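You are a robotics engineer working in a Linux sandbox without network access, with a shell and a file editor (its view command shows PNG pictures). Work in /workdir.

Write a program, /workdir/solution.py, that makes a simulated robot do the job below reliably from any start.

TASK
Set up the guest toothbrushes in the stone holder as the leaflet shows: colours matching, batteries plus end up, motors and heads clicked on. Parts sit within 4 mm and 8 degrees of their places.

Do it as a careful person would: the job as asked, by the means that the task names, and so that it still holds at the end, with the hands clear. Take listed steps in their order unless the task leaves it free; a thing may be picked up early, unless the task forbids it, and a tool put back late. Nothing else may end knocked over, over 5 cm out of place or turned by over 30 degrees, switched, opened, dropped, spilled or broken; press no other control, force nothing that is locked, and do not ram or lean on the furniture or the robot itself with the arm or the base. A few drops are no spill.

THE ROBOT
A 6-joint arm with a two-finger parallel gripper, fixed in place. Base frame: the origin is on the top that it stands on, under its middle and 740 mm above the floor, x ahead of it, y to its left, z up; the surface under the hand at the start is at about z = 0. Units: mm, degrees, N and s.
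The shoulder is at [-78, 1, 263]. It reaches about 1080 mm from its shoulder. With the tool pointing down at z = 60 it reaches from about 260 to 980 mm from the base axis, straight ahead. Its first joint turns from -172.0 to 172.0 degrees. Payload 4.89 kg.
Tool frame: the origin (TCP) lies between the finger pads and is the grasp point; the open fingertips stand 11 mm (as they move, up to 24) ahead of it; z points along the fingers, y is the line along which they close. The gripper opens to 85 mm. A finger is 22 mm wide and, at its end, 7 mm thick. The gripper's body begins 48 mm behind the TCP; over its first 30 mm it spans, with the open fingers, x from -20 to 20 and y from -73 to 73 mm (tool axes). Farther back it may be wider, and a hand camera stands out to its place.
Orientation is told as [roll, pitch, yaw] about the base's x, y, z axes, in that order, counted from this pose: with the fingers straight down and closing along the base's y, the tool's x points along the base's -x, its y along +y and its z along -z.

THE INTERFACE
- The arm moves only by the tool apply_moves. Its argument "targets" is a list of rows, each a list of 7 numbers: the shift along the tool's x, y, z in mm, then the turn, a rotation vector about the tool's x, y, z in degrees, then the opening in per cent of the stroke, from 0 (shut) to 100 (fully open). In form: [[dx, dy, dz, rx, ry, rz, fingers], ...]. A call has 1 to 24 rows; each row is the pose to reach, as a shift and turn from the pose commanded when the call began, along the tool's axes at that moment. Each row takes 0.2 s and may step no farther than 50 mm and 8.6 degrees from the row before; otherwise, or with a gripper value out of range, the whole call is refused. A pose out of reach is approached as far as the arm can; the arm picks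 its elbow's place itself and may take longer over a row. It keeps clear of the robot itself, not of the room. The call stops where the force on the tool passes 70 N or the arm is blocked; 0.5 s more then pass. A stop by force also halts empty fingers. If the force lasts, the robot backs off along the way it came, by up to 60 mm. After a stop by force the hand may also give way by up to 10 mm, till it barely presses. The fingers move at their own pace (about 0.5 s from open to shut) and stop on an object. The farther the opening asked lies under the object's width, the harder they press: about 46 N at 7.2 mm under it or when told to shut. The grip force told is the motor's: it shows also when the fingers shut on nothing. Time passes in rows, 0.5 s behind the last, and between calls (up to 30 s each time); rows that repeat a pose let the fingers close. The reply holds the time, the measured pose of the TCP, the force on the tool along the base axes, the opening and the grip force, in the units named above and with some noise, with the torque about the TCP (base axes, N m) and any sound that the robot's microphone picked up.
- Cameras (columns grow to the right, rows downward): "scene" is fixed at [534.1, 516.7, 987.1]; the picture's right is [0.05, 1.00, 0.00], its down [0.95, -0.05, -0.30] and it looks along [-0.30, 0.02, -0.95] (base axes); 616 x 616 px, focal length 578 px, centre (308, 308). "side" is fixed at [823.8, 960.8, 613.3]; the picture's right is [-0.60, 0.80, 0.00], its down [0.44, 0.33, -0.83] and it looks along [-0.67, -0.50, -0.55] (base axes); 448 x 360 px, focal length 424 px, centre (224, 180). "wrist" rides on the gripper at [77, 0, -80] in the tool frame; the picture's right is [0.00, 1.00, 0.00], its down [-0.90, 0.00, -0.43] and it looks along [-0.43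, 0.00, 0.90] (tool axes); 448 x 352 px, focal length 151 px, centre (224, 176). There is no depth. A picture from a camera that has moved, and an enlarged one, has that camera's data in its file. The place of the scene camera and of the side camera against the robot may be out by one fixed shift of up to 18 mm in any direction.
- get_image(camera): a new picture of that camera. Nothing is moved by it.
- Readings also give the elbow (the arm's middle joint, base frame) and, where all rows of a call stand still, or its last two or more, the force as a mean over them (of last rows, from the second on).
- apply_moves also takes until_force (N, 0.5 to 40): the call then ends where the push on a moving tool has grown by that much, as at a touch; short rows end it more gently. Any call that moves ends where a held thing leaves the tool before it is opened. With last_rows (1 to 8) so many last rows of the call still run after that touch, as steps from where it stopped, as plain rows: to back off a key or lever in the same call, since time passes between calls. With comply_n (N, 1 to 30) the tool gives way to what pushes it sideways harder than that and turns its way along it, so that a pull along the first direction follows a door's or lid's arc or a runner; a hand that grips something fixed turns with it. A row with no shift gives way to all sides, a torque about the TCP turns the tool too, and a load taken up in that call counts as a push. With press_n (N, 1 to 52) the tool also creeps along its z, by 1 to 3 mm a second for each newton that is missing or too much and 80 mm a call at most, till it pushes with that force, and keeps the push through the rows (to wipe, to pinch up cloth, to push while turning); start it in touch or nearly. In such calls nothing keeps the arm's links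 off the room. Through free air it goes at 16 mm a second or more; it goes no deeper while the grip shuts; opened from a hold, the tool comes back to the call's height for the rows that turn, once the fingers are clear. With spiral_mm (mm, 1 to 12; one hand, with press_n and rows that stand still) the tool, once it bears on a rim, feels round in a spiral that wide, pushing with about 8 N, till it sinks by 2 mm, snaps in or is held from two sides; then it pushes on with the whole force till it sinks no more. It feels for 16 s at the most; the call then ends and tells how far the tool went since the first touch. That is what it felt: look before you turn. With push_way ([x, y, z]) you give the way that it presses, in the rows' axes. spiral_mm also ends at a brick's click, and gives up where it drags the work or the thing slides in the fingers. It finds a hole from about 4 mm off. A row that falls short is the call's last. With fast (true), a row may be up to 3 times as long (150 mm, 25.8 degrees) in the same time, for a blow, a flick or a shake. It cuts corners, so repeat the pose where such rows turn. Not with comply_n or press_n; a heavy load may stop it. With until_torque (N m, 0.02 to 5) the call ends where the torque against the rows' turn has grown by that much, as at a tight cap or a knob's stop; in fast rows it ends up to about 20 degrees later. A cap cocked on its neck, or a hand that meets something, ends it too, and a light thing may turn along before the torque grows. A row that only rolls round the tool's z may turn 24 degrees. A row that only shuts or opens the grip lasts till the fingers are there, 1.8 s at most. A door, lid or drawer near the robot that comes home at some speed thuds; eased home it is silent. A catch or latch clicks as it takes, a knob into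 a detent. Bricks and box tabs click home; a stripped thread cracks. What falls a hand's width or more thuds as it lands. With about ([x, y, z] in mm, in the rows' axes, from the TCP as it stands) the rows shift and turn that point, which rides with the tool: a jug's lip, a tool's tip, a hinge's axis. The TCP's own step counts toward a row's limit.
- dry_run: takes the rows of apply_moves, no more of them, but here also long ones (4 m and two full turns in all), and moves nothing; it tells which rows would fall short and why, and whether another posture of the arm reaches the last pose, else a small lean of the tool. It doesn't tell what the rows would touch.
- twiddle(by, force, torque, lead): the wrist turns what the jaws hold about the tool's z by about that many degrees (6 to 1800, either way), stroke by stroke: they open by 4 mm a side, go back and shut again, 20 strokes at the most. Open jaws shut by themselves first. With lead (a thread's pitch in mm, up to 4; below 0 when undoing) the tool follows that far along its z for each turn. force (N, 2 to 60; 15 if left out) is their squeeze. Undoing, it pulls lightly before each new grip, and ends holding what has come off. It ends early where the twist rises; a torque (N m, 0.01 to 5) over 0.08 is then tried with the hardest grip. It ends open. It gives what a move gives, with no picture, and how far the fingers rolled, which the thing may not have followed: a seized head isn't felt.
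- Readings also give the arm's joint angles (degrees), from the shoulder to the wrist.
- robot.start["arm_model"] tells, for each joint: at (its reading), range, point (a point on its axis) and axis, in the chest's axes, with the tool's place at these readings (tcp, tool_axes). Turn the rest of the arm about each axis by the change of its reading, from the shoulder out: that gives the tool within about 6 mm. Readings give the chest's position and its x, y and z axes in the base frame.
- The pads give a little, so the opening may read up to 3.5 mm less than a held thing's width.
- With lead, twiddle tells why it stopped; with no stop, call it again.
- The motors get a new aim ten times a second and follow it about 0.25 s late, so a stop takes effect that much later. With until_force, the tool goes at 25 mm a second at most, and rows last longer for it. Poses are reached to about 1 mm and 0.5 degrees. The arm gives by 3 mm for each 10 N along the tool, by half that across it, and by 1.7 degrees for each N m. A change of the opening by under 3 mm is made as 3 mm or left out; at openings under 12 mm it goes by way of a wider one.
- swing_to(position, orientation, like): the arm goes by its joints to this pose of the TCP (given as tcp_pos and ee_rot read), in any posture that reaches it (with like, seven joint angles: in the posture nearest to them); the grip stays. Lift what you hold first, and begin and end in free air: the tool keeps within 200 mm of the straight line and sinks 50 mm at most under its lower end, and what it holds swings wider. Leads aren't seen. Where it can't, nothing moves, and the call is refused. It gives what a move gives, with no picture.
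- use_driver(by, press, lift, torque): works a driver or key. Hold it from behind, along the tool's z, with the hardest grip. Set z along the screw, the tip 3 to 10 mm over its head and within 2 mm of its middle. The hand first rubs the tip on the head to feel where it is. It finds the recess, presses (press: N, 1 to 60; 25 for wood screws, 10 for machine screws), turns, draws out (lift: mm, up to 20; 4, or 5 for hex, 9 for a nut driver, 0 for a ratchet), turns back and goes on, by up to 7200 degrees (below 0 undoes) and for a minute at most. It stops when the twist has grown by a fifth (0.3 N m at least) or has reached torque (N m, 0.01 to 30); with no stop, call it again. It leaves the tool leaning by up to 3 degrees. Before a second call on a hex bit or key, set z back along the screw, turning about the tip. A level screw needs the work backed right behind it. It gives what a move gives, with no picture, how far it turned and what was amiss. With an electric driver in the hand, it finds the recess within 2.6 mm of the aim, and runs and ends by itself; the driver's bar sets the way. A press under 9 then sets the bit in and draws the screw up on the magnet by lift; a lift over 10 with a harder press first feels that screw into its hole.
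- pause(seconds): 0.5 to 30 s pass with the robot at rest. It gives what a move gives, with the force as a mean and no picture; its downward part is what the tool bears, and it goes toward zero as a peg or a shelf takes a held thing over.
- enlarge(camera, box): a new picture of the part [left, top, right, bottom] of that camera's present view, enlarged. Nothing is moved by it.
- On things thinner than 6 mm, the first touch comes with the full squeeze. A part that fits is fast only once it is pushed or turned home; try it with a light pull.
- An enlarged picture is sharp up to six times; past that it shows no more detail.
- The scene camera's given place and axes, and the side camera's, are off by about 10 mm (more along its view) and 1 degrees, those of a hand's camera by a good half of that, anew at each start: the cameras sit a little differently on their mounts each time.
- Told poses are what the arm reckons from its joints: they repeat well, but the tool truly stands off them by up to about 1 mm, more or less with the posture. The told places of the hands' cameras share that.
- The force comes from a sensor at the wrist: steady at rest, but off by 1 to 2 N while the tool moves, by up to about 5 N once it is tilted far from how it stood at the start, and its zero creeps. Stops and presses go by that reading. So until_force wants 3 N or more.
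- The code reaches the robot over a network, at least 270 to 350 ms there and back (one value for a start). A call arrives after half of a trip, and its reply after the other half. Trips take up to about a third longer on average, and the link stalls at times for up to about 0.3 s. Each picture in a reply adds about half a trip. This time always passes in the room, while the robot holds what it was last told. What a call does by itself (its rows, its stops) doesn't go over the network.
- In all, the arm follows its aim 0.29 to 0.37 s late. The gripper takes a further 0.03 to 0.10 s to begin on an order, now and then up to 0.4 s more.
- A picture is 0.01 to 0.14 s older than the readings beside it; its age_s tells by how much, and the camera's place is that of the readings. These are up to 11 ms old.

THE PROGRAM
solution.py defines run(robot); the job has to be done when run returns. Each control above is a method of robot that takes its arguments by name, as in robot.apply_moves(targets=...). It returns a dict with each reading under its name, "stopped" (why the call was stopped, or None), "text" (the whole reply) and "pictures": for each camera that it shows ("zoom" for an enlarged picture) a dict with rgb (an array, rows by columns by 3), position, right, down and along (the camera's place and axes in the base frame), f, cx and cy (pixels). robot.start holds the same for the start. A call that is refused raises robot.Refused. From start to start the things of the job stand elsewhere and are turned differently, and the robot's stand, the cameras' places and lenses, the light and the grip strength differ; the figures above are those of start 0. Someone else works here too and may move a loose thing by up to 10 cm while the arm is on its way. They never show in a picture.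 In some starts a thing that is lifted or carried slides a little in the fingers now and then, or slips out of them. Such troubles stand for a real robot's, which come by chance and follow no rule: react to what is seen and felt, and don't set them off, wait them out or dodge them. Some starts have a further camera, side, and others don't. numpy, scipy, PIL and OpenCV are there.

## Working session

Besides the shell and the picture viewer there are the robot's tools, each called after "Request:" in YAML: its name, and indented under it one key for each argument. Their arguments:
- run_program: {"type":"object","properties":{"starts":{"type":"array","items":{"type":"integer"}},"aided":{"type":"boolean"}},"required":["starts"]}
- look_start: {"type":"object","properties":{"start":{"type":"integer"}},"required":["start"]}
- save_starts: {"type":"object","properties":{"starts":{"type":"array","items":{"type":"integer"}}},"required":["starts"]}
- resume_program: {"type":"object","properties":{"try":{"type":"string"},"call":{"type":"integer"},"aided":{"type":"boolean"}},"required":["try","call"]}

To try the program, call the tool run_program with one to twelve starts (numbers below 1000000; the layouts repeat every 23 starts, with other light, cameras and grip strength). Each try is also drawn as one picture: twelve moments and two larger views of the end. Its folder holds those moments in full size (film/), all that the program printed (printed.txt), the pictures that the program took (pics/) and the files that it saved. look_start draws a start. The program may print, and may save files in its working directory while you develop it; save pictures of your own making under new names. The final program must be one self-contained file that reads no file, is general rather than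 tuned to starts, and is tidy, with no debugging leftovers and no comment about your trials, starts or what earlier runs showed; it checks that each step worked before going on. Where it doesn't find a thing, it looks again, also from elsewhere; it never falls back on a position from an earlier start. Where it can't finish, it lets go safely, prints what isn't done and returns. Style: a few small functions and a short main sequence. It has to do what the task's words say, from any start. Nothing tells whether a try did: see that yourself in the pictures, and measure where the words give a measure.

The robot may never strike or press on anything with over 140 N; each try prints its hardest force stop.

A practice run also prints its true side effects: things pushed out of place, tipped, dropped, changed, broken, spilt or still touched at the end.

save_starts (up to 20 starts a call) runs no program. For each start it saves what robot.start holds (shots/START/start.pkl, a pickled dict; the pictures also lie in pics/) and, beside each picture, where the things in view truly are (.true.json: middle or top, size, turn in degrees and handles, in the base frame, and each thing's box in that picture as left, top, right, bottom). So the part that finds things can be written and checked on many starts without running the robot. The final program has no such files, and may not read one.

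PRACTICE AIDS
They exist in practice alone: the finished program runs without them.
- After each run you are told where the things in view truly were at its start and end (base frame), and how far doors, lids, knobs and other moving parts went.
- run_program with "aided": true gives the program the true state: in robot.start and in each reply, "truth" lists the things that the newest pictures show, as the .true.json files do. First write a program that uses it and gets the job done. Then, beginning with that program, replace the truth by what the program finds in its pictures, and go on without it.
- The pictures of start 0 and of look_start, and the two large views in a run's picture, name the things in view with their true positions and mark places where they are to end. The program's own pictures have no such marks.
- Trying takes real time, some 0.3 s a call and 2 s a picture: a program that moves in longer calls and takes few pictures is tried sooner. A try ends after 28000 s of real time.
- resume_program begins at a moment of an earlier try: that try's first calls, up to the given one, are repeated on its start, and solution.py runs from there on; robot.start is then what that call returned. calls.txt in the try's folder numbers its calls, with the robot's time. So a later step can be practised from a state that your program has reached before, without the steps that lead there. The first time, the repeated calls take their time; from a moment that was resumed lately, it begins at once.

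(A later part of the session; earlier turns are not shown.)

```bash
cd /workdir && cat src/f_job.py
```

```text
# ------------------------------------------------------------------------------------ planning

LEANS = (0, 10, 20, 30, 40, 50, 60, 75, 90, 105, 120, 135, 150)
SPARE = 11  # how much wider than a part the jaws open round it


def holds(table, part, grip):
    """Tool poses for a grip, in the part's frame, that keep the fingertips off the ground."""
    leans = [lean for lean in {*LEANS, *np.negative(LEANS)} if abs(lean) >= grip.least_lean]
    turns, leans = np.array(list(product(grip.turns, leans))).T
    T = DOWN @ pose(turn=np.outer(leans, (0, 1, 0))) @ pose((0, 0, 11 - tips(grip.width)))
    if part.pose[2, 2] < -.3:
        T[:, 0, 3] += np.sign(leans) * np.maximum(11 * abs(T[:, 0, :3]).sum(1) + 2 - part.radius, 0)
    T = part.pose @ pose(grip.height * UP, np.outer(turns, UP)) @ T
    T = T[T[:, 2, 2] < -.3]
    across, ground = T[:, :3, 1], table.top_under(part)
    ends = put(T, box((-11, 11), (0,), (tips(grip.width),)))[..., 2].min(1)
    lifts = np.maximum(ground + 2 + abs(across[:, 2]) * (grip.width / 2 + 10) - ends, 0)
    upward = UP - across * across[:, 2:]
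    T = pose(upward / upward[:, 2:] * lifts[:, None]) @ T
    T = T[(lifts == 0) | (ends + lifts < put(part.pose, grip.height * UP)[2] - 3.5)]
    return inv(part.pose) @ T[clearance(T, hand_balls(grip.width + SPARE), [part]) > 0]


def hardship(T, width, things):
    """What it costs to work in these tool poses: leaning, tight room, or joints near their ends."""
    balls, cost = hand_balls(width), np.full(T.shape[:-2], np.inf)
    usable = (T[..., 2, 2] < -.2) & (slack(T) > 0)
    T = T[usable]
    low, room = lowest(T, balls), clearance(T, balls, things)
    ease = np.minimum(slack(T), slack(raised(T, np.maximum(OVERHEAD + 45 - low, 45))))
    cost[usable] = np.where((low > 0) & (room > .8) & (ease > 0),
                            (angle(T[:, :3, 2], -UP) / 20) ** 2 + 40 / (room + 1) + 10 / (ease + 2), np.inf)
    return cost


def destinations(table, part, seat):
    """Poses to take a part to, and their drawbacks: its seat, else a free spot for a new grip."""
    spot, detour = table.free_spot(part), 14 + 7 * part.set_downs
    groups = [(pose(spot) @ spins(24), detour)]
    if seat and (part.button is None or part.pose[2, 2] > .9):  # a lying motor's button isn't known
        groups.append((table.seats(part), 0))
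    if part.pose[2, 2] < .9:  # with its top away from the robot, it can be stood up next
        rolls = part.lying()[0] @ pose(-part.middle * UP) @ spins(24)
        outward = pose(spot, np.outer(bearing(spot - SHOULDER) + np.arange(-45, 46, 15), UP))
        next_grip = hardship(outward @ pose(25 * UP, (0, 45, 0)) @ DOWN, 40, table.known(part))
        groups.append((outward @ rolls[np.argmax(rolls[:, 2, :2] @ part.pose[2, :2])],
                       2 * detour + np.minimum(next_grip, 30) - 7))
    return (np.vstack([poses for poses, _ in groups]),
            np.concatenate([np.full(len(poses), cost) for poses, cost in groups]))


def placing_costs(table, part, width, goals, drawbacks, in_part):
    """The cost of each destination for one way to hold the part."""
    T = goals @ in_part
    swing = abs(joints(T) - joints(part.pose @ in_part)).max(-1)
    askew = (drawbacks == 0) * part.clicks * (angle(T[..., :3, 2], -UP) / 9) ** 2
    others = table.known(part, *([] if part.base is table.holder else [part.base]))
    return hardship(T, width + SPARE, others) + drawbacks + askew + swing / 150


def plan(arm, table, part, random):
    """The best grip that the arm can do, the tool's pose on the part, and where to take it; or None."""
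    options, variety = [], min(.3 * 2 ** part.setbacks, 10)
    for grip in part.grips:
        in_part = holds(table, part, grip)
        picking = hardship(part.pose @ in_part, grip.width + SPARE, table.known(part))
        picking += (in_part[:, :3, 0] @ FRONT < 0) * (part.symmetry == 1)  # its front is out of sight
        picking += random.uniform(0, variety, len(picking)) + 3 * (not grip.seats)
        goals, drawbacks = destinations(table, part, grip.seats)
        for cost, T in zip(picking[picking < np.inf], in_part[picking < np.inf]):
            costs = cost + placing_costs(table, part, grip.width, goals, drawbacks, T)
            options.append((costs.min(), grip, T, goals[costs.argmin()]))
    for cost, grip, in_part, goal in sorted(options, key=lambda option: option[0])[:40]:
        if cost < np.inf and arm.can_reach(part.pose @ in_part, goal @ in_part):
            return grip, in_part, goal


def plan_shove(table, part):
    """Tool poses from and to which the shut fingertips push a part toward open room."""
    others, corners = table.known(part), put(part.pose, part.corners)
    neighbour = min(others, key=lambda thing: thing.gap(corners).min())
    foot = pose((*part.centre[:2], table.top_under(part) + 5), UP * bearing(neighbour.pose[:, 0]))
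    tools = np.vstack([pose((0, aside, 0), (lean, 0, 0)) @ spins(4) @ DOWN @ pose((0, 0, -tips(0)))
                       for aside, lean in product((0, -8, 8), (0, -15, 15))])
    options = []
    for frame in foot @ spins(24):
        way, back = frame[:3, 0], put(inv(frame), corners)[:, 0].min()
        ahead = corners + np.multiply.outer((0, 20, 40, 80, 160), way)[:, None]
        room = np.min([thing.gap(ahead).min(1) for thing in others], axis=0)
        if room[:3].min() > room[0] - 1:
            strokes = pose(np.outer(back + np.array([-22, 4, 30]), way)) @ frame @ tools[:, None]
            costs = (hardship(strokes, 0, others).mean(1) + hardship(strokes[:, 0], 0, [part])
                     - np.minimum(room, 40).sum())
            options.append((costs.min(), strokes[costs.argmin()]))
    cost, stroke = min(options, key=lambda option: option[0], default=(np.inf, None))
    if cost == np.inf:
        raise Trouble('there is no room to grip or push it')
    return stroke[0], stroke[-1]


# ------------------------------------------------------------------------------------ handling

def take(arm, eye, part, grip, in_part):
    """Closes the fingers on a part, after a last look from just above it."""
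    arm.jaws(grip.width + SPARE)
    top = put(part.pose, part.corners)[:, 2].max()
    hover = top + 15 - lowest(part.pose @ in_part, arm.balls())
    arm.travel(raised(part.pose @ in_part, max(hover, OVERHEAD - top + hover - 15)))
    if not eye.track(part):
        raise Trouble('it is no longer where it was')
    arm.move(raised(part.pose @ in_part, hover))
    if not eye.track(part):
        raise Trouble('it is no longer where it was')
    arm.settle(raised(part.pose @ in_part, hover - 6))
    if arm.move(part.pose @ in_part, step=5, until_force=8):
        raise Trouble('the fingers met something')
    arm.jaws(grip.width - grip.squeeze)
    if not max(arm.opening + 1, grip.width - 4.5) < arm.width < grip.width + 3:
        arm.jaws(grip.width + SPARE)
        raise Trouble('the fingers did not close on it')
    arm.held, arm.grip, arm.gripped, arm.in_hand = part, grip, arm.width, inv(arm.pose) @ part.pose
    arm.in_hand[1, 3] -= put(arm.in_hand, grip.height * UP)[1]


def let_go(arm):
    arm.held = None
    arm.jaws(arm.width + SPARE)


def press(arm, part, most):
    """Presses down till the part clicks or the force is reached, then eases off."""
    start, height = arm.push, arm.pose[2, 3]
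    while not arm.clicked and arm.push < most and arm.pose[2, 3] > height - part.entry - 4:
        if arm.lift(-2.5):
            break
    part.pressed |= arm.clicked or arm.push > 55
    arm.lift(max(.3 * (arm.push - start), 1.5))


def lower_in(arm, part, seat, scatter):
    """Lowers the held part, also that far to each side if it meets the rim; tells whether it went in."""
    for aside in (np.zeros(3), *circle(0, scatter, count=6)):
        goal = pose(aside) @ seat @ inv(arm.in_hand)
        arm.settle(raised(goal, part.entry + 15))
        arm.clicked = False
        arm.move(raised(goal, -4), step=4, until_force=10 if part.clicks else 6)
        if part.pose[2, 3] < seat[2, 3] + .7 * part.entry:
            return True
    return False


def insert(arm, eye, table, part):
    """Brings the held part into its seat and lets go of it there."""
    for scatter in (1.2, 1.4, 2.2, 1.2, 2.6):
        if not eye.track(part.base):
            eye.locate(table.holder)
            part.base.done = False
            raise Trouble(f'the {part.base.name} is no longer where it was')
        shift = eye.measure_held()
        seat = nearest(table.seats(part), part.pose)
        if shift < 3 and lower_in(arm, part, seat, scatter):
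            if part.clicks:
                press(arm, part, 40)
            return let_go(arm)
        arm.move(raised(seat, part.entry + 25) @ inv(arm.in_hand))
    raise Trouble('it does not go into its seat')


def set_down(arm, eye, part, goal):
    """Stands or lays the held part on the table."""
    for _ in range(3):
        shift = eye.measure_held()
        arm.move(raised(goal, 12) @ inv(arm.in_hand))
        if shift < 3:
            break
    arm.lift(-25, step=4, until_force=4)
    let_go(arm)
    part.set_downs += 1


def deliver(arm, eye, table, goal=None):
    """Takes the held part to the goal, or to the best place for the way that it is held."""
    part = arm.held
    if goal is None:
        goals, drawbacks = destinations(table, part, seat=False)
        goal = goals[placing_costs(table, part, arm.width, goals, drawbacks, inv(arm.in_hand)).argmin()]
    seated = abs(goal[2, 3] - part.seat[2]) < 1 and goal[2, 2] > .9
    arm.travel(raised(goal, part.entry + 25 if seated else CARRY_HEIGHT) @ inv(arm.in_hand))
    if eye.review(goal[:3, 3], part, table.holder):
        raise Trouble('things have been moved')
    if seated:
        insert(arm, eye, table, part)
    else:
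        set_down(arm, eye, part, goal)


def shove(arm, table, part):
    """Pushes a part out of a place where it cannot be gripped."""
    start, end = plan_shove(table, part)
    arm.jaws(0)
    arm.travel(raised(start, 50))
    if arm.move(start, step=5, until_force=8):
        raise Trouble('the fingers met something')
    arm.move(end, step=4, until_force=6)
    arm.move(start)
    part.lose()


def push_home(arm, table, part):
    """Presses on a part's top with the shut fingertips."""
    tops = pose(put(part.pose, part.size * UP)) @ spins(24) @ DOWN @ pose((0, 0, -tips(0)))
    cost = hardship(tops, 0, table.known(part)) + abs(joints(tops) - joints(arm.pose)).max(1) / 150
    if cost.min() == np.inf:
        raise Trouble('there is no room to press it')
    arm.jaws(0)
    arm.travel(raised(tops[cost.argmin()], 12))
    arm.clicked = False
    if not arm.lift(-16 - part.entry, step=4, until_force=6):
        raise Trouble('its top was not felt')
    press(arm, part, 58 if part.clicks else 30)
    arm.lift(15)


def twist(arm, table, part):
    """Turns the held part in its seat."""
    goal = nearest(table.seats(part), part.pose)
    goal[:3, 3] = part.pose[:3, 3]
    arm.move(goal @ inv(arm.in_hand))
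    let_go(arm)


def advance(arm, eye, table, part):
    """Looks at a part, and does the next thing that it needs."""
    eye.locate(part)
    off = inv(nearest(table.seats(part), part.pose)) @ part.pose
    aside = norm(put(off, UP * (part.entry + part.size[2]) / 2)[:2])
    entered = aside < 3.5 and off[2, 3] < part.entry and angle(off[:3, 2], UP) < 12
    part.pressed &= entered
    straight = not part.symmetry or abs(turn_of(off)[2]) < 5
    home = off[2, 3] < 2.5 and (part.pressed or not part.clicks)
    if entered and straight and home:
        part.done = True
    elif entered and straight:
        push_home(arm, table, part)
    elif not eye.review(part.centre, part):
        for other in table.parts:
            other.done &= other.base is not part
        choice = plan(arm, table, part, eye.random)
        if choice is None and part.pose[2, 2] > .9:
            raise Trouble('there is no room to grip it')
        if choice is None:
            return shove(arm, table, part)
        take(arm, eye, part, *choice[:2])
        if entered:
            twist(arm, table, part)
        else:
            deliver(arm, eye, table, choice[2])


def recover(arm, eye, table):
    """Gets the hand empty and clear; a part that can't be taken to a free spot is lowered where it is."""
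    for attempt in range(5):
        try:
            if arm.held and attempt < 3:
                deliver(arm, eye, table)
            elif arm.held:
                arm.lift(-lowest(arm.pose, arm.balls()) - 10, step=5, until_force=4)
                let_go(arm)
            return arm.lift(max(OVERHEAD - lowest(arm.pose, arm.balls()), 40))
        except (Trouble, Failure) as trouble:
            print(f'While setting it down: {trouble}.')


def start_up(arm, eye):
    """Raises the hand; a wrist that is turned inward is swung over above the work."""
    arm.lift(max(330 - arm.pose[2, 3], 0))
    if arm.flipped:
        over = arm.pose.copy()
        over[:3, 3] = *SHOULDER[:2] + 470 * unit((eye.middle - SHOULDER)[:2]), SURVEY_HEIGHT
        arm.move(over)
        arm.swing(over)


def assemble(arm, eye, table):
    """Works on the first part that is not yet seen to sit in its place, till there is none."""
    steps = dict.fromkeys(table.parts, 20)
    while part := next((part for part in table.parts if not part.done), None):
        steps[part] -= 1
        if steps[part] < 0:
            raise Failure(f'the {part.name} could not be put in its place')
        try:
            advance(arm, eye, table, part)
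        except Trouble as trouble:
            print(f'The {part.name}: {trouble}.')
            part.setbacks += 1
            recover(arm, eye, table)


def check_over(arm, eye, table):
    """Goes once more through the parts that later steps may have turned."""
    for part in table.parts:
        part.done = not part.symmetry
    assemble(arm, eye, table)


def run(robot):
    table = Table()
    arm = Arm(robot, table)
    eye = Eye(robot, arm, table)
    try:
        start_up(arm, eye)
        eye.get_bearings()
        eye.find([table.block, *table.parts])
        assemble(arm, eye, table)
        check_over(arm, eye, table)
    except (Failure, Trouble, robot.Refused) as reason:
        print(f'Gave up: {reason}.')
    recover(arm, eye, table)
    undone = [part.name for part in table.parts if not part.done]
    print('Not done: ' + ', '.join(undone) if undone else 'The set is complete.')
```

```bash
cd /workdir && cat dev/off2.py dev/build.sh dev/ed.py dev/ghost.py; ls dev runs | tail -60
```

```text
import pickle,glob,sys,time,os
sys.path.insert(0,'tmp')
from grid import grid
for f in sorted(glob.glob('src/*.py')): exec(open(f).read())
np.set_printoptions(precision=2,suppress=True,linewidth=200)
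def load(d):
    return pickle.load(open(d+'/log.pkl','rb'))[0]
def draw(v,pairs,z=1.,text=''):
    im=cv2.resize(v.rgb[:,:,::-1],None,fx=z,fy=z,interpolation=cv2.INTER_CUBIC)
    for k,(th,T) in enumerate(pairs):
        for u in (v.pixels(outline(v,th,T)[0])+.5)*z-.5: cv2.circle(im,(int(round(u[0])),int(round(u[1]))),1,[(255,0,255),(0,255,255),(255,255,0)][k%3],-1)
    cv2.putText(im,text,(4,18),0,.6,(0,255,255),2)
    return im
def scene(L,i,table=None):
    """view and table as they were at picture i"""
    l=dict(L[i]); l['rgb']=cv2.imdecode(l['rgb'],1)
    if table is None:
        table=Table()
        for t in (table.leaflet,*table.loose): t.pose=l['poses'].get(t.name)
        table.ground=[T[:2,3] for m in L[:i+1:3] for n,T in m['poses'].items() if n in [t.name for t in table.loose]]
    b=hand_balls(l['width']); b=b[norm(b[:,:3]-(84,0,-96),axis=1)>45]; b[:,:3]=put(l['tool'],b[:,:3])
    last=L[-1]
    return View(l,last['mount'],last['stone'],table.known(),b),table
def by(table,name): return [t for t in table.loose if t.name==name][0]
def ps(T): return 'None' if T is None else '(%.1f %.1f %.1f | tilt %.1f yaw %.1f)'%(*T[:3,3],angle(T[:3,2],UP),np.degrees(np.arctan2(T[1,0],T[0,0]) if abs(T[2,2])>.7 else np.arctan2(T[1,2],T[0,2])))
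def raw(L,i,tb,mount=None,stone=None):
    l=dict(L[i]); l['rgb']=cv2.imdecode(l['rgb'],1)
    b=hand_balls(l['width']); b=b[norm(b[:,:3]-(84,0,-96),axis=1)>45]; b[:,:3]=put(l['tool'],b[:,:3])
    return View(l,pose() if mount is None else mount,np.median(l['rgb'][:200],axis=(0,1))/TABLE_TINT if stone is None else stone,tb.known(),b)
class FakeRobot:
    def dry_run(s,**k): return {}
def fake_arm(tb,T,opening=85):
    a=Arm.__new__(Arm); a.robot=FakeRobot(); a.table=tb; a.opening=a.width=opening; a.held=None; a.pose=T; return a
#!/bin/bash
# dev/build.sh [final|inject]
cd /workdir; cat src/*.py > solution.py; [ "$1" = final ] || cat dev/debug.py >> solution.py; [ "$1" = inject ] && cat dev/inject.py >> solution.py; python3 -c "import solution" && wc -l solution.py
def sub(p,*pairs):
    p='/workdir/'+p; s=open(p).read()
    for a,b in pairs:
        if isinstance(a,tuple):
            i=s.index(a[0]); j=s.index(a[1],i) if a[1] else len(s); s=s[:i]+b+s[j:]
        else:
            assert s.count(a)==1,(p,a,s.count(a)); s=s.replace(a,b)
    open(p,'w').write(s)

# ---- fault injection: believed places are shifted, as if things had been moved
_take=take; GH={}
def ghost(things,rng):
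    a=rng.uniform(0,6.28); c=things[0].centre; M=pose(c+rng.uniform(15,100)*np.array([np.cos(a),np.sin(a),0]),UP*rng.uniform(-20,20))@pose(-c)
    for t in things: t.pose=M@t.pose
    log('GHOST',things[0].name,things[0].centre-c,turn_of(M))
def take(arm,eye,part,*a):
    tb=eye.table; rng=G.setdefault('rng3',np.random.default_rng(int(abs(arm.robot.start['pictures']['wrist']['rgb'].sum()))))
    when=GH.setdefault('when',[rng.integers(0,4),rng.integers(4,10)]); k=tb.parts.index(part)
    if k==6 and 'b' not in GH: GH['b']=1; ghost([tb.block,*tb.parts[6:8]],rng)
    elif k not in (6,7) and ('p',k) not in GH and GH.setdefault(('p',k),rng.random())<.3: ghost([part],rng)
    _take(arm,eye,part,*a)
    if k in when and k not in GH and part.pose[2,2]>.9:
        GH[k]=1; before=tb.holder.pose; ghost([tb.holder]+[p for p in tb.parts if p.done],rng); GH['M']=tb.holder.pose@inv(before)
_deliver=deliver
def deliver(arm,eye,table,goal=None):
    M=GH.pop('M',None)
    _deliver(arm,eye,table,goal if M is None or goal is None else M@goal)
017_start2
017_start22
017_start4
017_start7
017_start8
018_start12
018_start16
018_start18
018_start19
018_start2
018_start21
018_start22
018_start3
018_start4
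019_start18
020_start12
020_start16
020_start19
020_start2
020_start21
020_start22
020_start3
020_start4
021_start0
021_start13
021_start5
022_start0
023_start1
023_start10
023_start11
023_start14
023_start15
023_start17
023_start19
023_start7
023_start8
023_start9
024_start7
025_start100
025_start101
025_start102
025_start103
025_start104
025_start105
025_start106
025_start107
025_start108
025_start109
025_start110
025_start111
026_start0
026_start14
026_start15
026_start5
027_start1
027_start13
027_start2
027_start21
027_start3
027_start4
```

```bash
cd /workdir && cat src/a_geom.py src/b_things.py
```

```text
"""Sets up the guest toothbrushes in the stone holder as the leaflet shows.

Each thing is a model of coloured convex pieces. It is found by its colours and measured by its
edges, and the same model keeps the hand clear of it. Poses are 4 x 4 arrays; units are mm,
degrees and N.
"""
from dataclasses import dataclass, field
from itertools import product

import cv2
import numpy as np
from numpy.linalg import inv, norm
from scipy.spatial.transform import Rotation


class Trouble(Exception):
    """A step did not work out, and may be tried again."""


class Failure(Exception):
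    """The job cannot go on."""


# ------------------------------------------------------------------------------------ geometry

UP, FRONT = np.array([0., 0., 1.]), np.array([0., -1., 0.])


def pose(place=(0, 0, 0), turn=(0, 0, 0)):
    """Poses from places and rotation vectors."""
    place, turn = np.broadcast_arrays(place, turn)
    T = np.tile(np.eye(4), place.shape[:-1] + (1, 1))
    turns = Rotation.from_rotvec(np.radians(turn).reshape(-1, 3))
    T[..., :3, :3] = turns.as_matrix().reshape(turn.shape + (3,))
    T[..., :3, 3] = place
    return T


def turn_of(T):
    return Rotation.from_matrix(T[..., :3, :3].copy()).as_rotvec(degrees=True)


def put(T, points):
    """Points given in the frames T, in the frame that T itself is given in."""
    if np.ndim(points) == 1:
        return T[..., :3, :3] @ points + T[..., :3, 3]
    return points @ np.swapaxes(T[..., :3, :3], -1, -2) + T[..., None, :3, 3]


def raised(T, by):
    return pose(np.multiply.outer(by, UP)) @ T


def unit(v):
    return v / np.maximum(norm(v, axis=-1, keepdims=True), 1e-9)


def dot(a, b):
    return np.sum(a * b, axis=-1)


def angle(a, b):
    return np.degrees(np.arccos(np.clip(dot(unit(a), unit(b)), -1, 1)))


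def bearing(v):
    return np.degrees(np.arctan2(v[1], v[0]))


def upright(T, z):
    """The pose stood level, with its foot at this height."""
    return pose((*T[:2, 3], z), UP * bearing(T[:, 0]))


def nearest(poses, T):
    """Of the poses, the one that is turned most like T."""
    return poses[norm(turn_of(inv(poses) @ T), axis=1).argmin()]


def circle(z, r, ry=None, x=0, count=48):
    a = np.linspace(0, 2 * np.pi, count, endpoint=False)
    return np.c_[x + r * np.cos(a), (ry or r) * np.sin(a), np.full(count, z)]


def lathe(*circles):
    return np.vstack([circle(*c) for c in circles])


def box(x, y, z):
    return np.array(list(product(x, y, z)), float)


def spins(count):
    """Even turns about z."""
    return pose(turn=np.outer(np.arange(count) * 360 / count, UP))


DOWN = pose(turn=(0, 180, 0))
FACETS = np.vstack([UP, -UP] + [circle(np.sin(a), np.cos(a), count=16) for a in (0, -.8, .52, 1)])


# ---------------------------------------------------------------------------------- the things

@dataclass
class Grip:
    """A way to hold a part: the pads meet its axis at this height."""
    height: float
    width: float
    turns: tuple = tuple(range(0, 360, 15))  # about the part's axis; at 0 the jaws close along y
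    least_lean: float = 0                    # of the tool against that axis
    squeeze: float = 10                      # how much narrower than width the jaws are told to go
    taper: float = 0                         # how much thinner the part gets with each mm of height
    squash: float = 1                        # the share of its thickness that it keeps in the grip
    seats: bool = True                       # else it only serves to bring the part to a better place


@dataclass(eq=False)
class Thing:
    """Its frame has z up from the foot and the front toward -y. A piece is (colour, corners), or
    (colour, corners, facing) for a mark on the piece before it."""
    name: str
    pieces: list
    symmetry: int = 1      # how many turns about z look alike; 0 if it is round
    base: object = None    # the thing that takes it
    seat: tuple = ()       # where its foot belongs, in the holder's frame
    entry: float = 0       # how far it slides into that seat
    grips: tuple = ()
    clicks: bool = False
    button: object = None
    usual: object = field(default_factory=pose)  # how it rests before it is handled
    pose: object = None    # None while it is not known
    last_place: object = None
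    set_downs: int = 0
    setbacks: int = 0
    pressed: bool = False  # till it clicked, or harder than a click takes
    done: bool = False

    def __post_init__(self):
        self.corners = np.vstack([piece[1] for piece in self.pieces])
        low, high = self.corners.min(0), self.corners.max(0)
        self.middle, self.size = (low + high) / 2, high - low
        self.extents = [(piece[1] @ FACETS.T).max(0) for piece in self.pieces]
        self.radius = self.pieces[0][1][:, 0].max()

    @property
    def centre(self):
        return put(self.pose, self.middle)

    def lose(self):
        self.last_place, self.pose, self.done = self.centre, None, False

    def bounds(self, T, margin):
        return put(T, self.middle + box(*[(-1, 1)] * 3) * (self.size / 2 + margin))

    def gap(self, points, within=np.inf):
        """The distance of points from it; rough where it exceeds within."""
        points = put(inv(self.pose), points)
        gap = norm(np.maximum(abs(points - self.middle) - self.size / 2, 0), axis=-1)
        near = gap < within
        spans = points[near] @ FACETS.T
        gap[near] = np.min([(spans - extent).max(1) for extent in self.extents], axis=0)
        return gap

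    def lying(self):
        """The ways in which it can lie on its side."""
        rolls = spins(4)[:4 // self.symmetry if self.symmetry and self.button is None else 1]
        return pose((0, 0, self.radius), (0, 90, 0)) @ rolls

    def attitudes(self, rests):
        """Those rests, turned about the vertical in all ways that look different."""
        upright = 24 // self.symmetry if self.symmetry else 1
        return np.vstack([spins(24)[:upright if abs(T[2, 2]) > .9 else 24] @ T for T in rests])


def holder_model():
    slab = box((-120, 120), (-40, 40), (0, 38))
    marks = (('teal', -90, 21.5, 38), ('hole', -90, 17, 38), ('orange', -32, 21.5, 38),
             ('hole', -32, 17, 38), ('hole', 22, 13.25, 36.6), ('hole', 81, 25.1, 36.6))
    return Thing('holder', [('stone', slab), ('white', slab[1::2], UP)]
                 + [(colour, circle(z, r, x=x), UP) for colour, x, r, z in marks])


def brush_models(colour, x, holder):
    handle = Thing(colour + ' handle', [
        (colour, lathe((0, 12.8), (1.5, 13.9), (58.2, 14.05))),
        ('white', lathe((58.2, 11.25), (67.3, 11.25))), ('hole', circle(67.3, 7.5), UP),
    ], 0, holder, (x, 0, 8), 30, (Grip(47, 28), Grip(12, 28, seats=False)))
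    battery = Thing('battery for the ' + handle.name, [
        ('navy', lathe((0, 6.5), (.7, 6.9), (36.5, 6.95))), ('steel', circle(0, 6.4), -UP),
        ('yellow', lathe((36.5, 7.1), (48.1, 7.1))), ('steel', lathe((48.1, 6.9), (49, 6.4)), UP),
    ], 0, handle, (x, 0, 38), 38, (Grip(45, 14), Grip(30, 14, seats=False), Grip(6, 14, seats=False)))
    button = put(pose((0, -13, 38), (90, 0, 0)), lathe((0, 4.5), (2, 4.5)))
    beside_button = (50, 60, 75, 90, 105, 120, 130, 230, 240, 255, 270, 285, 300, 310)
    grips = Grip(45, 28, beside_button), Grip(20, 28, least_lean=40), Grip(85, 6, least_lean=80, seats=False)
    motor = Thing(colour + ' motor', [
        (colour, lathe((0, 14.05), (24, 14.1), (50, 13.5))), ('white', button, FRONT),
        ('white', lathe((50, 13.55), (64.6, 12), (74, 7.9))),
        ('steel', lathe((74, 3.05), (88.5, 3.05), (90, 2.2))),
    ], 1, handle, (x, 0, 66), 10, grips,
        clicks=True, button=button.mean(0) + FRONT, usual=pose((0, 0, 14), (0, 90, 0)))
    head = Thing(colour + ' head', [
        (colour, lathe((0, 7.1), (18, 7.1), (42, 3.4))), (colour, lathe((42, 3.4), (54, 3))),
        (colour, box((-4.9, 4.9), (-2.6, 2.3), (54, 74))),
        ('white', box((-4.1, 4.1), (-11.9, -2.6), (55.2, 73.2)), FRONT),
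    ], 1, motor, (x, 0, 140), 16, (Grip(63, 11, (90, 270)), Grip(17, 14.4, least_lean=50)),
        clicks=True, usual=pose((0, 0, 20)))
    return handle, battery, motor, head


def part_models(holder):
    """The parts in the order of the leaflet."""
    tube = Thing('toothpaste', [
        ('green', lathe((0, 11.6), (1, 12.65), (20, 12.65))),
        ('white', lathe((21.4, 10.1), (24, 11.6), (33.6, 12.05, 10.3))),
        ('green', lathe((33.6, 12.05, 10.3), (44.1, 13, 8.35))),
        ('white', lathe((44.1, 13, 8.35), (97.2, 17, .8))),
    ], 2, holder, (22, 0, 22), 16, (Grip(73, 11.5, (0, 180), squeeze=6, taper=.285, squash=.87),
                                    Grip(20, 25, least_lean=40, squeeze=4, seats=False),
                                    Grip(55, 27.5, (90, 270), least_lean=75, squeeze=4, seats=False)))
    cup = Thing('cup', [
        ('white', lathe((0, 23.2), (75, 27.1))),
        ('rim', circle(75, 27.1), UP), ('hole', circle(75, 24), UP),
    ], 0, holder, (81, 0, 22), 16, (Grip(62, 54, squeeze=4), Grip(15, 49, least_lean=90, squeeze=4, seats=False)))
    brushes = brush_models('teal', -90, holder), brush_models('orange', -32, holder)
    return [part for step in zip(*brushes) for part in step] + [tube, cup]


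class Table:
    """What is known of the things on the table."""

    def __init__(self):
        sheet = put(pose(turn=(-30, 0, 0)), box((-210, 210), (0, 1), (0, 305)))
        board = box((-90, 90), (-25, 25), (0, 20))
        self.holder = holder_model()
        self.block = Thing('peg block', [('board', board), ('wood', board[1::2], UP)], 2)
        self.leaflet = Thing('leaflet', [('paper', sheet)])
        self.wall = Thing('space behind the leaflet', [('', box((-400, 400), (170, 600), (0, 1500)))])
        self.stand = Thing("robot's foot", [('', box((-140, 160), (-130, 130), (0, 100))),
                                            ('', lathe((0, 80, 80, 60), (340, 80, 80, 60)))], pose=pose())
        self.parts = part_models(self.holder)
        self.loose = [self.holder, self.block, *self.parts]
        self.ground = []  # places that are known to be on the table

    def known(self, *but):
        return [thing for thing in (self.stand, self.wall, self.leaflet, *self.loose)
                if thing.pose is not None and thing not in but]

    def enter(self, thing, T):
        """Notes where a thing was found."""
        standing = not thing.grips or T[2, 2] > .999 and abs(T[2, 3]) < 2.5
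        thing.pose = upright(T, 0) if standing else T
        self.ground.append(thing.centre[:2])
        for part in self.parts:
            if thing is self.holder and part.done:
                part.pose = thing.pose @ pose(part.seat)

    def enter_leaflet(self, T):
        """The wall runs behind both the leaflet and the robot."""
        self.leaflet.pose = T
        self.wall.pose = nearest(pose(self.leaflet.centre * (1, 1, 0), UP * bearing(self.leaflet.centre))
                                 @ spins(2), T)

    def seats(self, part):
        """The poses in which a part is in its place."""
        T = self.holder.pose @ pose(part.seat)
        if part.base is not self.holder:
            T[:2, 3] = put(part.base.pose, part.base.size * UP)[:2]
        return T @ spins(part.symmetry or 24)

    def over_seat(self, thing, place):
        return bool(thing.grips) and norm(place[:2] - self.seats(thing)[0, :2, 3]) < 35

    def top_under(self, part):
        """The height of what bears a part; the holder's pockets don't count."""
        on_holder = self.holder.gap(part.centre[None] * (1, 1, 0) + UP)[0] < 0
        return max(put(part.pose, part.corners)[:, 2].min(), on_holder * self.holder.size[2])

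    def rests(self, thing, unusual):
        """How a thing may be resting, but for its place and its turn about the vertical."""
        if not (unusual and thing.grips):
            return [thing.usual]
        ways = np.array([pose(), pose(thing.size * UP, (180, 0, 0)), *thing.lying()])
        return [raised(T, z) for T in ways for z in (0, self.block.size[2], self.holder.size[2])]

    def has_room(self, thing, T):
        """Whether a thing in this pose would be inside nothing else."""
        others = [other for other in self.known(thing) if thing.grips or not other.grips]
        centre, least = put(T, thing.middle), min(thing.size.min() / 2 - 3, 10)
        return centre[2] > least and all(other.gap(centre[None])[0] > least for other in others)

    def allows(self, thing, T):
        """Whether a thing could rest in this pose, borne by something under its middle."""
        below = np.r_[put(T, thing.middle)[:2], put(T, thing.corners)[:, 2].min() - 8]
        borne = below[2] < 0 or any(other.gap(below[None])[0] < 5 for other in self.known(thing))
        return borne and self.has_room(thing, T)

    def free_spot(self, part):
        """A roomy place within easy reach, for setting a part down."""
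        hull = cv2.convexHull(np.float32(self.ground))
        spots = box(range(-800, 900, 20), range(-800, 800, 20), (10,))
        inside = np.array([cv2.pointPolygonTest(hull, spot[:2], True) for spot in spots])
        spots, inside = spots[inside > 0], inside[inside > 0]
        room = np.min([thing.gap(spots) for thing in self.known(part)], axis=0)
        stretch = np.maximum(abs(norm((spots - SHOULDER)[:, :2], axis=1) - 560) - 120, 0)
        merit = (np.minimum(room, 90) + np.minimum(inside, 40) / 4 - stretch / 3
                 - norm(spots - part.centre, axis=1) / 25)
        return spots[merit.argmax()] * (1, 1, 0)
```

```bash
cd /workdir && cat dev/debug.py; grep -n "" runs/027_start13/log.txt | sed -n '1,400p' | grep -n -i -B6 -A3 "no clear" | cut -c1-200 | head -90
```

```text
# ---- development logging
import pickle, time, traceback
LOG=[]; PICS=[]; CALLS=[]; G={}; _print=print; T0=time.time(); np.set_printoptions(precision=1,suppress=True,linewidth=200)
def log(*a): LOG.append('%d|%d '%(G.get('n',0),len(PICS)-1)+' '.join(str(x) for x in a))
def print(*a):
    log('PRINT',*a); G['p']=G.get('p',0)+1
    if G['p']<2 or a[0][:4] in('Not ','Gave') or 'complete' in a[0]: _print(str(a[0])[:100])
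def ps(T): return 'None' if T is None else '(%.1f %.1f %.1f | tilt %.1f yaw %.1f)'%(*T[:3,3],angle(T[:3,2],UP),np.degrees(np.arctan2(T[1,0],T[0,0]) if abs(T[2,2])>.7 else np.arctan2(T[1,2],T[0,2])))
class Spy:
    def __init__(s,r): s.r=r; s.start=r.start; s.Refused=r.Refused
    def __getattr__(s,k):
        def call(**kw):
            o=getattr(s.r,k)(**kw); G['n']=G.get('n',0)+1; G['last']=o; CALLS.append((k,kw,{a:b for a,b in o.items() if a not in('pictures','text','truth')}))
            if o.get('stopped') or o.get('heard') or 'press_n' in kw: log(' stop',str(o.get('stopped'))[:90].replace('the force on the tool changed by as much as was asked; the commanded','touch'),o.get('heard'),o.get('tcp_pos'),o.get('contact_force'),o.get('gripper_width'))
            for key in o:
                if 'short' in key or 'out of reach' in key: log(' SHORT',k,o[key][:110])
            for p in (o.get('pictures') or {}).values():
                e=G['eye']; PICS.append(dict(p,rgb=cv2.imencode('.png',p['rgb'])[1],tag=G.get('tag',''),tool=e.arm.pose,width=e.arm.width,mount=e.mount,stone=e.stone,truth=o.get('truth'),held=e.arm.held and e.arm.held.name,poses={t.name:t.pose for t in e.table.known()},fits=[]))
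            return o
        return call
def wrap(owner,name,after):
    f=getattr(owner,name) if owner else globals()[name]
    def g(*a,**k):
        old=G.get('tag'); G['tag']=name if name!='fit' else old
        try: r=f(*a,**k)
        finally: G['tag']=old
        after(r,*a,**k); return r
    setattr(owner,name,g) if owner else globals().__setitem__(name,g)
def tru(t):
    if t.pose is None or not PICS[-1]['truth']: return ''
    c=[x for x in PICS[-1]['truth'] if x['name'].split()[-1]==('battery' if t.name[0]=='b' else t.name.split()[-1])]
    if not c: return ''
    x=min(c,key=lambda x:norm(x['centre']-t.centre)); return 'err %s yaw %s tilt %s'%(t.centre-x['centre'],x['yaw'],x['tilt'])
def a_fit(r,views,t,*a,**k):
    G['q']=r[1]; G.setdefault('qs',[]).append(int(r[1]*100))
    if t.name!='leaflet': PICS[-1]['fits'].append((t.name,)+r)
wrap(None,'fit',a_fit)
wrap(Eye,'__init__',lambda r,e,*a: G.update(eye=e))
def a_rec(r,e,v,t,*a,**k):
    if G.get('qs') and G.get('rec')!=len(PICS): log('recognise',t.name,ps(t.pose),max([f[2] for f in PICS[-1]['fits']]+[0]).__round__(2),tru(t)) if PICS[-1]['tag']=='recognise' else 0
    G['rec']=len(PICS)
wrap(Eye,'recognise',a_rec)
wrap(Eye,'get_bearings',lambda r,e: log('bearings',ps(e.table.holder.pose),ps(e.table.leaflet.pose),e.mount[:3,3],turn_of(e.mount),e.stone,'q%.2f'%G['q']))
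wrap(Eye,'inspect',lambda r,e,t: log('inspect',t.name,r,ps(t.pose),'q%.2f'%G['q'],tru(t)))
wrap(Eye,'track',lambda r,e,t: log(' track',t.name,ps(t.pose),'q%.2f'%G['q'],tru(t)))
wrap(Eye,'review',lambda r,*a: r and log('review: moved'))
wrap(Eye,'measure_held',lambda r,e: log(' held shift %.1f'%r,e.arm.in_hand[:3,3],e.arm.in_hand[:3,2]*57.3,e.arm.width,G['qs'][-15::5],max(G['qs'][-5 if e.arm.grip.taper else -15:]),tru(e.arm.held)))
wrap(None,'plan',lambda r,arm,tb,p,*a: log('PLAN none',p.name) if r is None else log('PLAN',p.name,'h',r[0].height,'lean %.0f'%angle(r[1][:3,2],-UP),'room %.1f %.1f'%(clearance(p.pose@r[1],hand_balls(r[0].width+SPARE),tb.known(p)),clearance(r[2]@r[1],hand_balls(r[0].width+SPARE),tb.known(p,p.base))),'goal',ps(r[2])))
wrap(None,'take',lambda r,a,*x: log(' took',a.width,G['last']['grip_force'],a.in_hand[:3,3],a.in_hand[:3,2]*57.3))
wrap(None,'press',lambda r,a,p,*x: log(' pressed',p.pressed,a.push,ps(p.pose)))
wrap(None,'plan_shove',lambda r,tb,p: log('SHOVE',p.name,ps(p.pose),r[0][:3,3],r[1][:3,3]))
wrap(Eye,'measure',lambda r,e,v,t,*a: G.update(q=r[1]))
_lg=let_go
def let_go(a): log(' let go',ps(a.held.pose),G['last']['contact_force']); _lg(a)
_run=run
def run(robot):
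    try: _run(Spy(robot))
    except Exception: log(traceback.format_exc()); _print(traceback.format_exc()[-500:])
    log('cpu %.0f wall %.0f'%(time.process_time(),time.time()-T0))
    open('log.txt','w').write('\n'.join(LOG)+'\n'); pickle.dump((PICS,CALLS),open('log.pkl','wb'))
157-157:637|173 review: moved
158-158:643|175 inspect teal head True (764.6 -128.2 20.2 | tilt 0.0 yaw -13.4) q0.85 err [ 0.  -0.5 -0.8] yaw -13.0 tilt 0
159-159:645|176 PLAN teal head h 63 lean 0 room 14.9 15.3 goal (407.2 -174.2 140.0 | tilt 0.0 yaw -5.7)
160-160:649|177  track teal head (764.9 -128.3 20.2 | tilt 0.0 yaw -13.3) q0.83 err [ 0.4 -0.6 -0.8] yaw -13.0 tilt 0
161-161:651|178  track teal head (764.8 -128.5 20.2 | tilt 0.0 yaw -13.2) q0.82 err [ 0.3 -0.9 -0.8] yaw -13.0 tilt 0
162-162:659|178  took 10.9 45.4 [-1.   0.3 76.2] [  0.3  -0.3 -57.3]
163:163:659|178 PRINT The teal head: there is no clear way.
164-164:664|180  held shift 0.6 [-1.1 -0.3 76.2] [  0.5  -0.  -57.3] 10.9 [68, 43, 32] 68 err [ 0.1 -0.3  0.1] yaw -30.0 tilt 0
165-165:666|180  stop stopped in row 6: touch pos None [700.0, -239.8, 76.5] [-0.2, 0.1, 1.0] 10.9
166-166:666|180  let go (700.4 -239.6 0.3 | tilt 0.1 yaw -30.0) [-0.2, 0.1, 1.0]
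167-167:674|182 inspect teal head True (700.1 -239.4 0.0 | tilt 0.0 yaw -30.1) q0.91 err [-0.1 -0.4 -1. ] yaw -30.0 tilt 0
168-168:676|183 PLAN teal head h 63 lean 0 room 20.0 15.3 goal (407.2 -174.2 140.0 | tilt 0.0 yaw -5.7)
169-169:679|184  track teal head (700.2 -239.5 0.0 | tilt 0.0 yaw -30.6) q0.83 err [-0.  -0.5 -1. ] yaw -30.0 tilt 0
170-170:681|185  track teal head (700.0 -239.6 0.0 | tilt 0.0 yaw -30.7) q0.84 err [-0.2 -0.6 -1. ] yaw -30.0 tilt 0
171-171:685|185  took 10.9 45.9 [-0.4  0.  76.4] [ -0.    0.  -57.3]
172:172:685|185 PRINT The teal head: there is no clear way.
173-173:690|187  held shift 0.5 [-0.2 -0.5 76.3] [  0.    0.2 -57.3] 10.9 [83, 43, 32] 83 err [-0.  -0.2 -1. ] yaw -45.0 tilt 0
174-174:692|187  stop stopped in row 6: touch pos None [660.0, -319.4, 76.3] [-0.4, -0.7, 1.1] 10.9
175-175:692|187  let go (660.0 -319.1 0.0 | tilt 0.3 yaw -45.3) [-0.4, -0.7, 1.1]
176-176:700|189 inspect teal head True (660.0 -318.8 0.0 | tilt 0.0 yaw -45.6) q0.89 err [-0.8 -0.5 -1. ] yaw -46.0 tilt 0
177-177:702|190 PLAN teal head h 63 lean 0 room 20.0 15.3 goal (407.2 -174.2 140.0 | tilt 0.0 yaw -5.7)
178-178:705|191  track teal head (659.9 -318.8 0.0 | tilt 0.0 yaw -45.6) q0.83 err [-0.8 -0.5 -1. ] yaw -46.0 tilt 0
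179-179:707|192  track teal head (659.7 -318.9 0.0 | tilt 0.0 yaw -45.8) q0.84 err [-1.1 -0.5 -1. ] yaw -46.0 tilt 0
180-180:715|192  took 10.9 45.8 [-0.2  0.  77.1] [  0.2  -0.  -57.3]
181:181:715|192 PRINT The teal head: there is no clear way.
182-182:720|194  held shift 0.6 [-0.2 -0.5 76.8] [  0.3   0.2 -57.3] 10.9 [68, 41, 33] 68 err [ 0.1 -0.6 -0.7] yaw -45.0 tilt 1
183-183:722|194  stop stopped in row 6: touch pos None [659.6, -320.2, 77.1] [-0.4, -0.5, 1.0] 10.9
184-184:722|194  let go (659.3 -320.7 0.3 | tilt 0.3 yaw -45.0) [-0.4, -0.5, 1.0]
185-185:731|196 inspect teal head True (659.2 -320.0 0.0 | tilt 0.0 yaw -45.2) q0.91 err [-0.5 -0.7 -1. ] yaw -45.0 tilt 0
186-186:733|197 PLAN teal head h 63 lean 10 room 20.0 20.0 goal (407.2 -174.2 140.0 | tilt 0.0 yaw -5.7)
187-187:738|198  track teal head (659.2 -319.5 0.0 | tilt 0.0 yaw -45.1) q0.83 err [-0.5 -0.2 -1. ] yaw -45.0 tilt 0
188-188:740|199  track teal head (659.3 -319.5 0.0 | tilt 0.0 yaw -45.2) q0.83 err [-0.4 -0.2 -1. ] yaw -45.0 tilt 0
189-189:748|199  took 10.9 46.1 [-11.1  -0.2  75.5] [  9.8   0.2 -56.5]
190:190:748|199 PRINT The teal head: there is no clear way.
191-191:753|201  held shift 0.1 [-11.2  -0.1  75.5] [  9.9   0.1 -56.4] 10.9 [72, 43, 44] 81 err [-0.2  0.3 -1.5] yaw -44.0 tilt 0
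192-192:755|201  stop stopped in row 6: touch pos None [658.6, -321.8, 75.9] [0.0, -0.1, 0.9] 10.9
193-193:755|201  let go (660.0 -320.6 -0.4 | tilt 0.2 yaw -44.9) [0.0, -0.1, 0.9]
194-194:763|203 inspect teal head True (659.7 -320.3 0.0 | tilt 0.0 yaw -44.7) q0.86 err [-0.  0. -1.] yaw -45.0 tilt 0
195-195:765|204 PLAN teal head h 63 lean 0 room 20.0 15.3 goal (407.2 -174.2 140.0 | tilt 0.0 yaw -5.7)
196-196:768|205  track teal head (660.2 -320.2 0.0 | tilt 0.0 yaw -45.1) q0.83 err [ 0.5  0.1 -1. ] yaw -45.0 tilt 0
197-197:770|206  track teal head (659.9 -320.2 0.0 | tilt 0.0 yaw -45.3) q0.83 err [ 0.2  0.1 -1. ] yaw -45.0 tilt 0
198-198:778|206  took 10.9 45.9 [ 0.  -0.1 76.8] [ -0.1   0.1 -57.3]
199:199:778|206 PRINT The teal head: there is no clear way.
200-200:783|208  held shift 0.5 [-0.4 -0.3 77. ] [  0.2   0.  -57.3] 10.9 [71, 51, 31] 71 err [ 0.5  0.5 -0.6] yaw -44.0 tilt 0
201-201:785|208  stop stopped in row 6: touch pos None [660.1, -320.3, 76.6] [-0.3, -0.3, 1.4] 10.9
202-202:785|208  let go (659.6 -320.6 -0.4 | tilt 0.3 yaw -44.9) [-0.3, -0.3, 1.4]
203-203:793|210 inspect teal head True (659.8 -320.2 0.0 | tilt 0.0 yaw -45.4) q0.86 err [ 0.1  0.1 -1. ] yaw -45.0 tilt 0
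204-204:795|211 PLAN teal head h 63 lean 10 room 20.0 20.0 goal (407.2 -174.2 140.0 | tilt 0.0 yaw -5.7)
205-205:800|212  track teal head (659.8 -320.7 0.0 | tilt 0.0 yaw -45.4) q0.83 err [ 0.1 -0.4 -1. ] yaw -45.0 tilt 0
206-206:802|213  track teal head (659.7 -320.6 0.0 | tilt 0.0 yaw -45.4) q0.84 err [-0.  -0.3 -1. ] yaw -45.0 tilt 0
207-207:810|213  took 11.2 46.1 [10.3 -0.2 76.7] [ -9.9   0.2 -56.4]
208:208:810|213 PRINT The teal head: there is no clear way.
209-209:815|215  held shift 0.3 [10.5 -0.3 76.5] [ -9.9   0.1 -56.4] 10.9 [60, 39, 28] 60 err [-0.6 -0.1 -1.3] yaw -45.0 tilt 0
210-210:817|215  stop stopped in row 6: touch pos None [657.9, -321.6, 77.1] [-0.1, -0.6, 1.0] 10.9
211-211:817|215  let go (659.9 -319.7 -0.0 | tilt 0.1 yaw -44.8) [-0.1, -0.6, 1.0]
```

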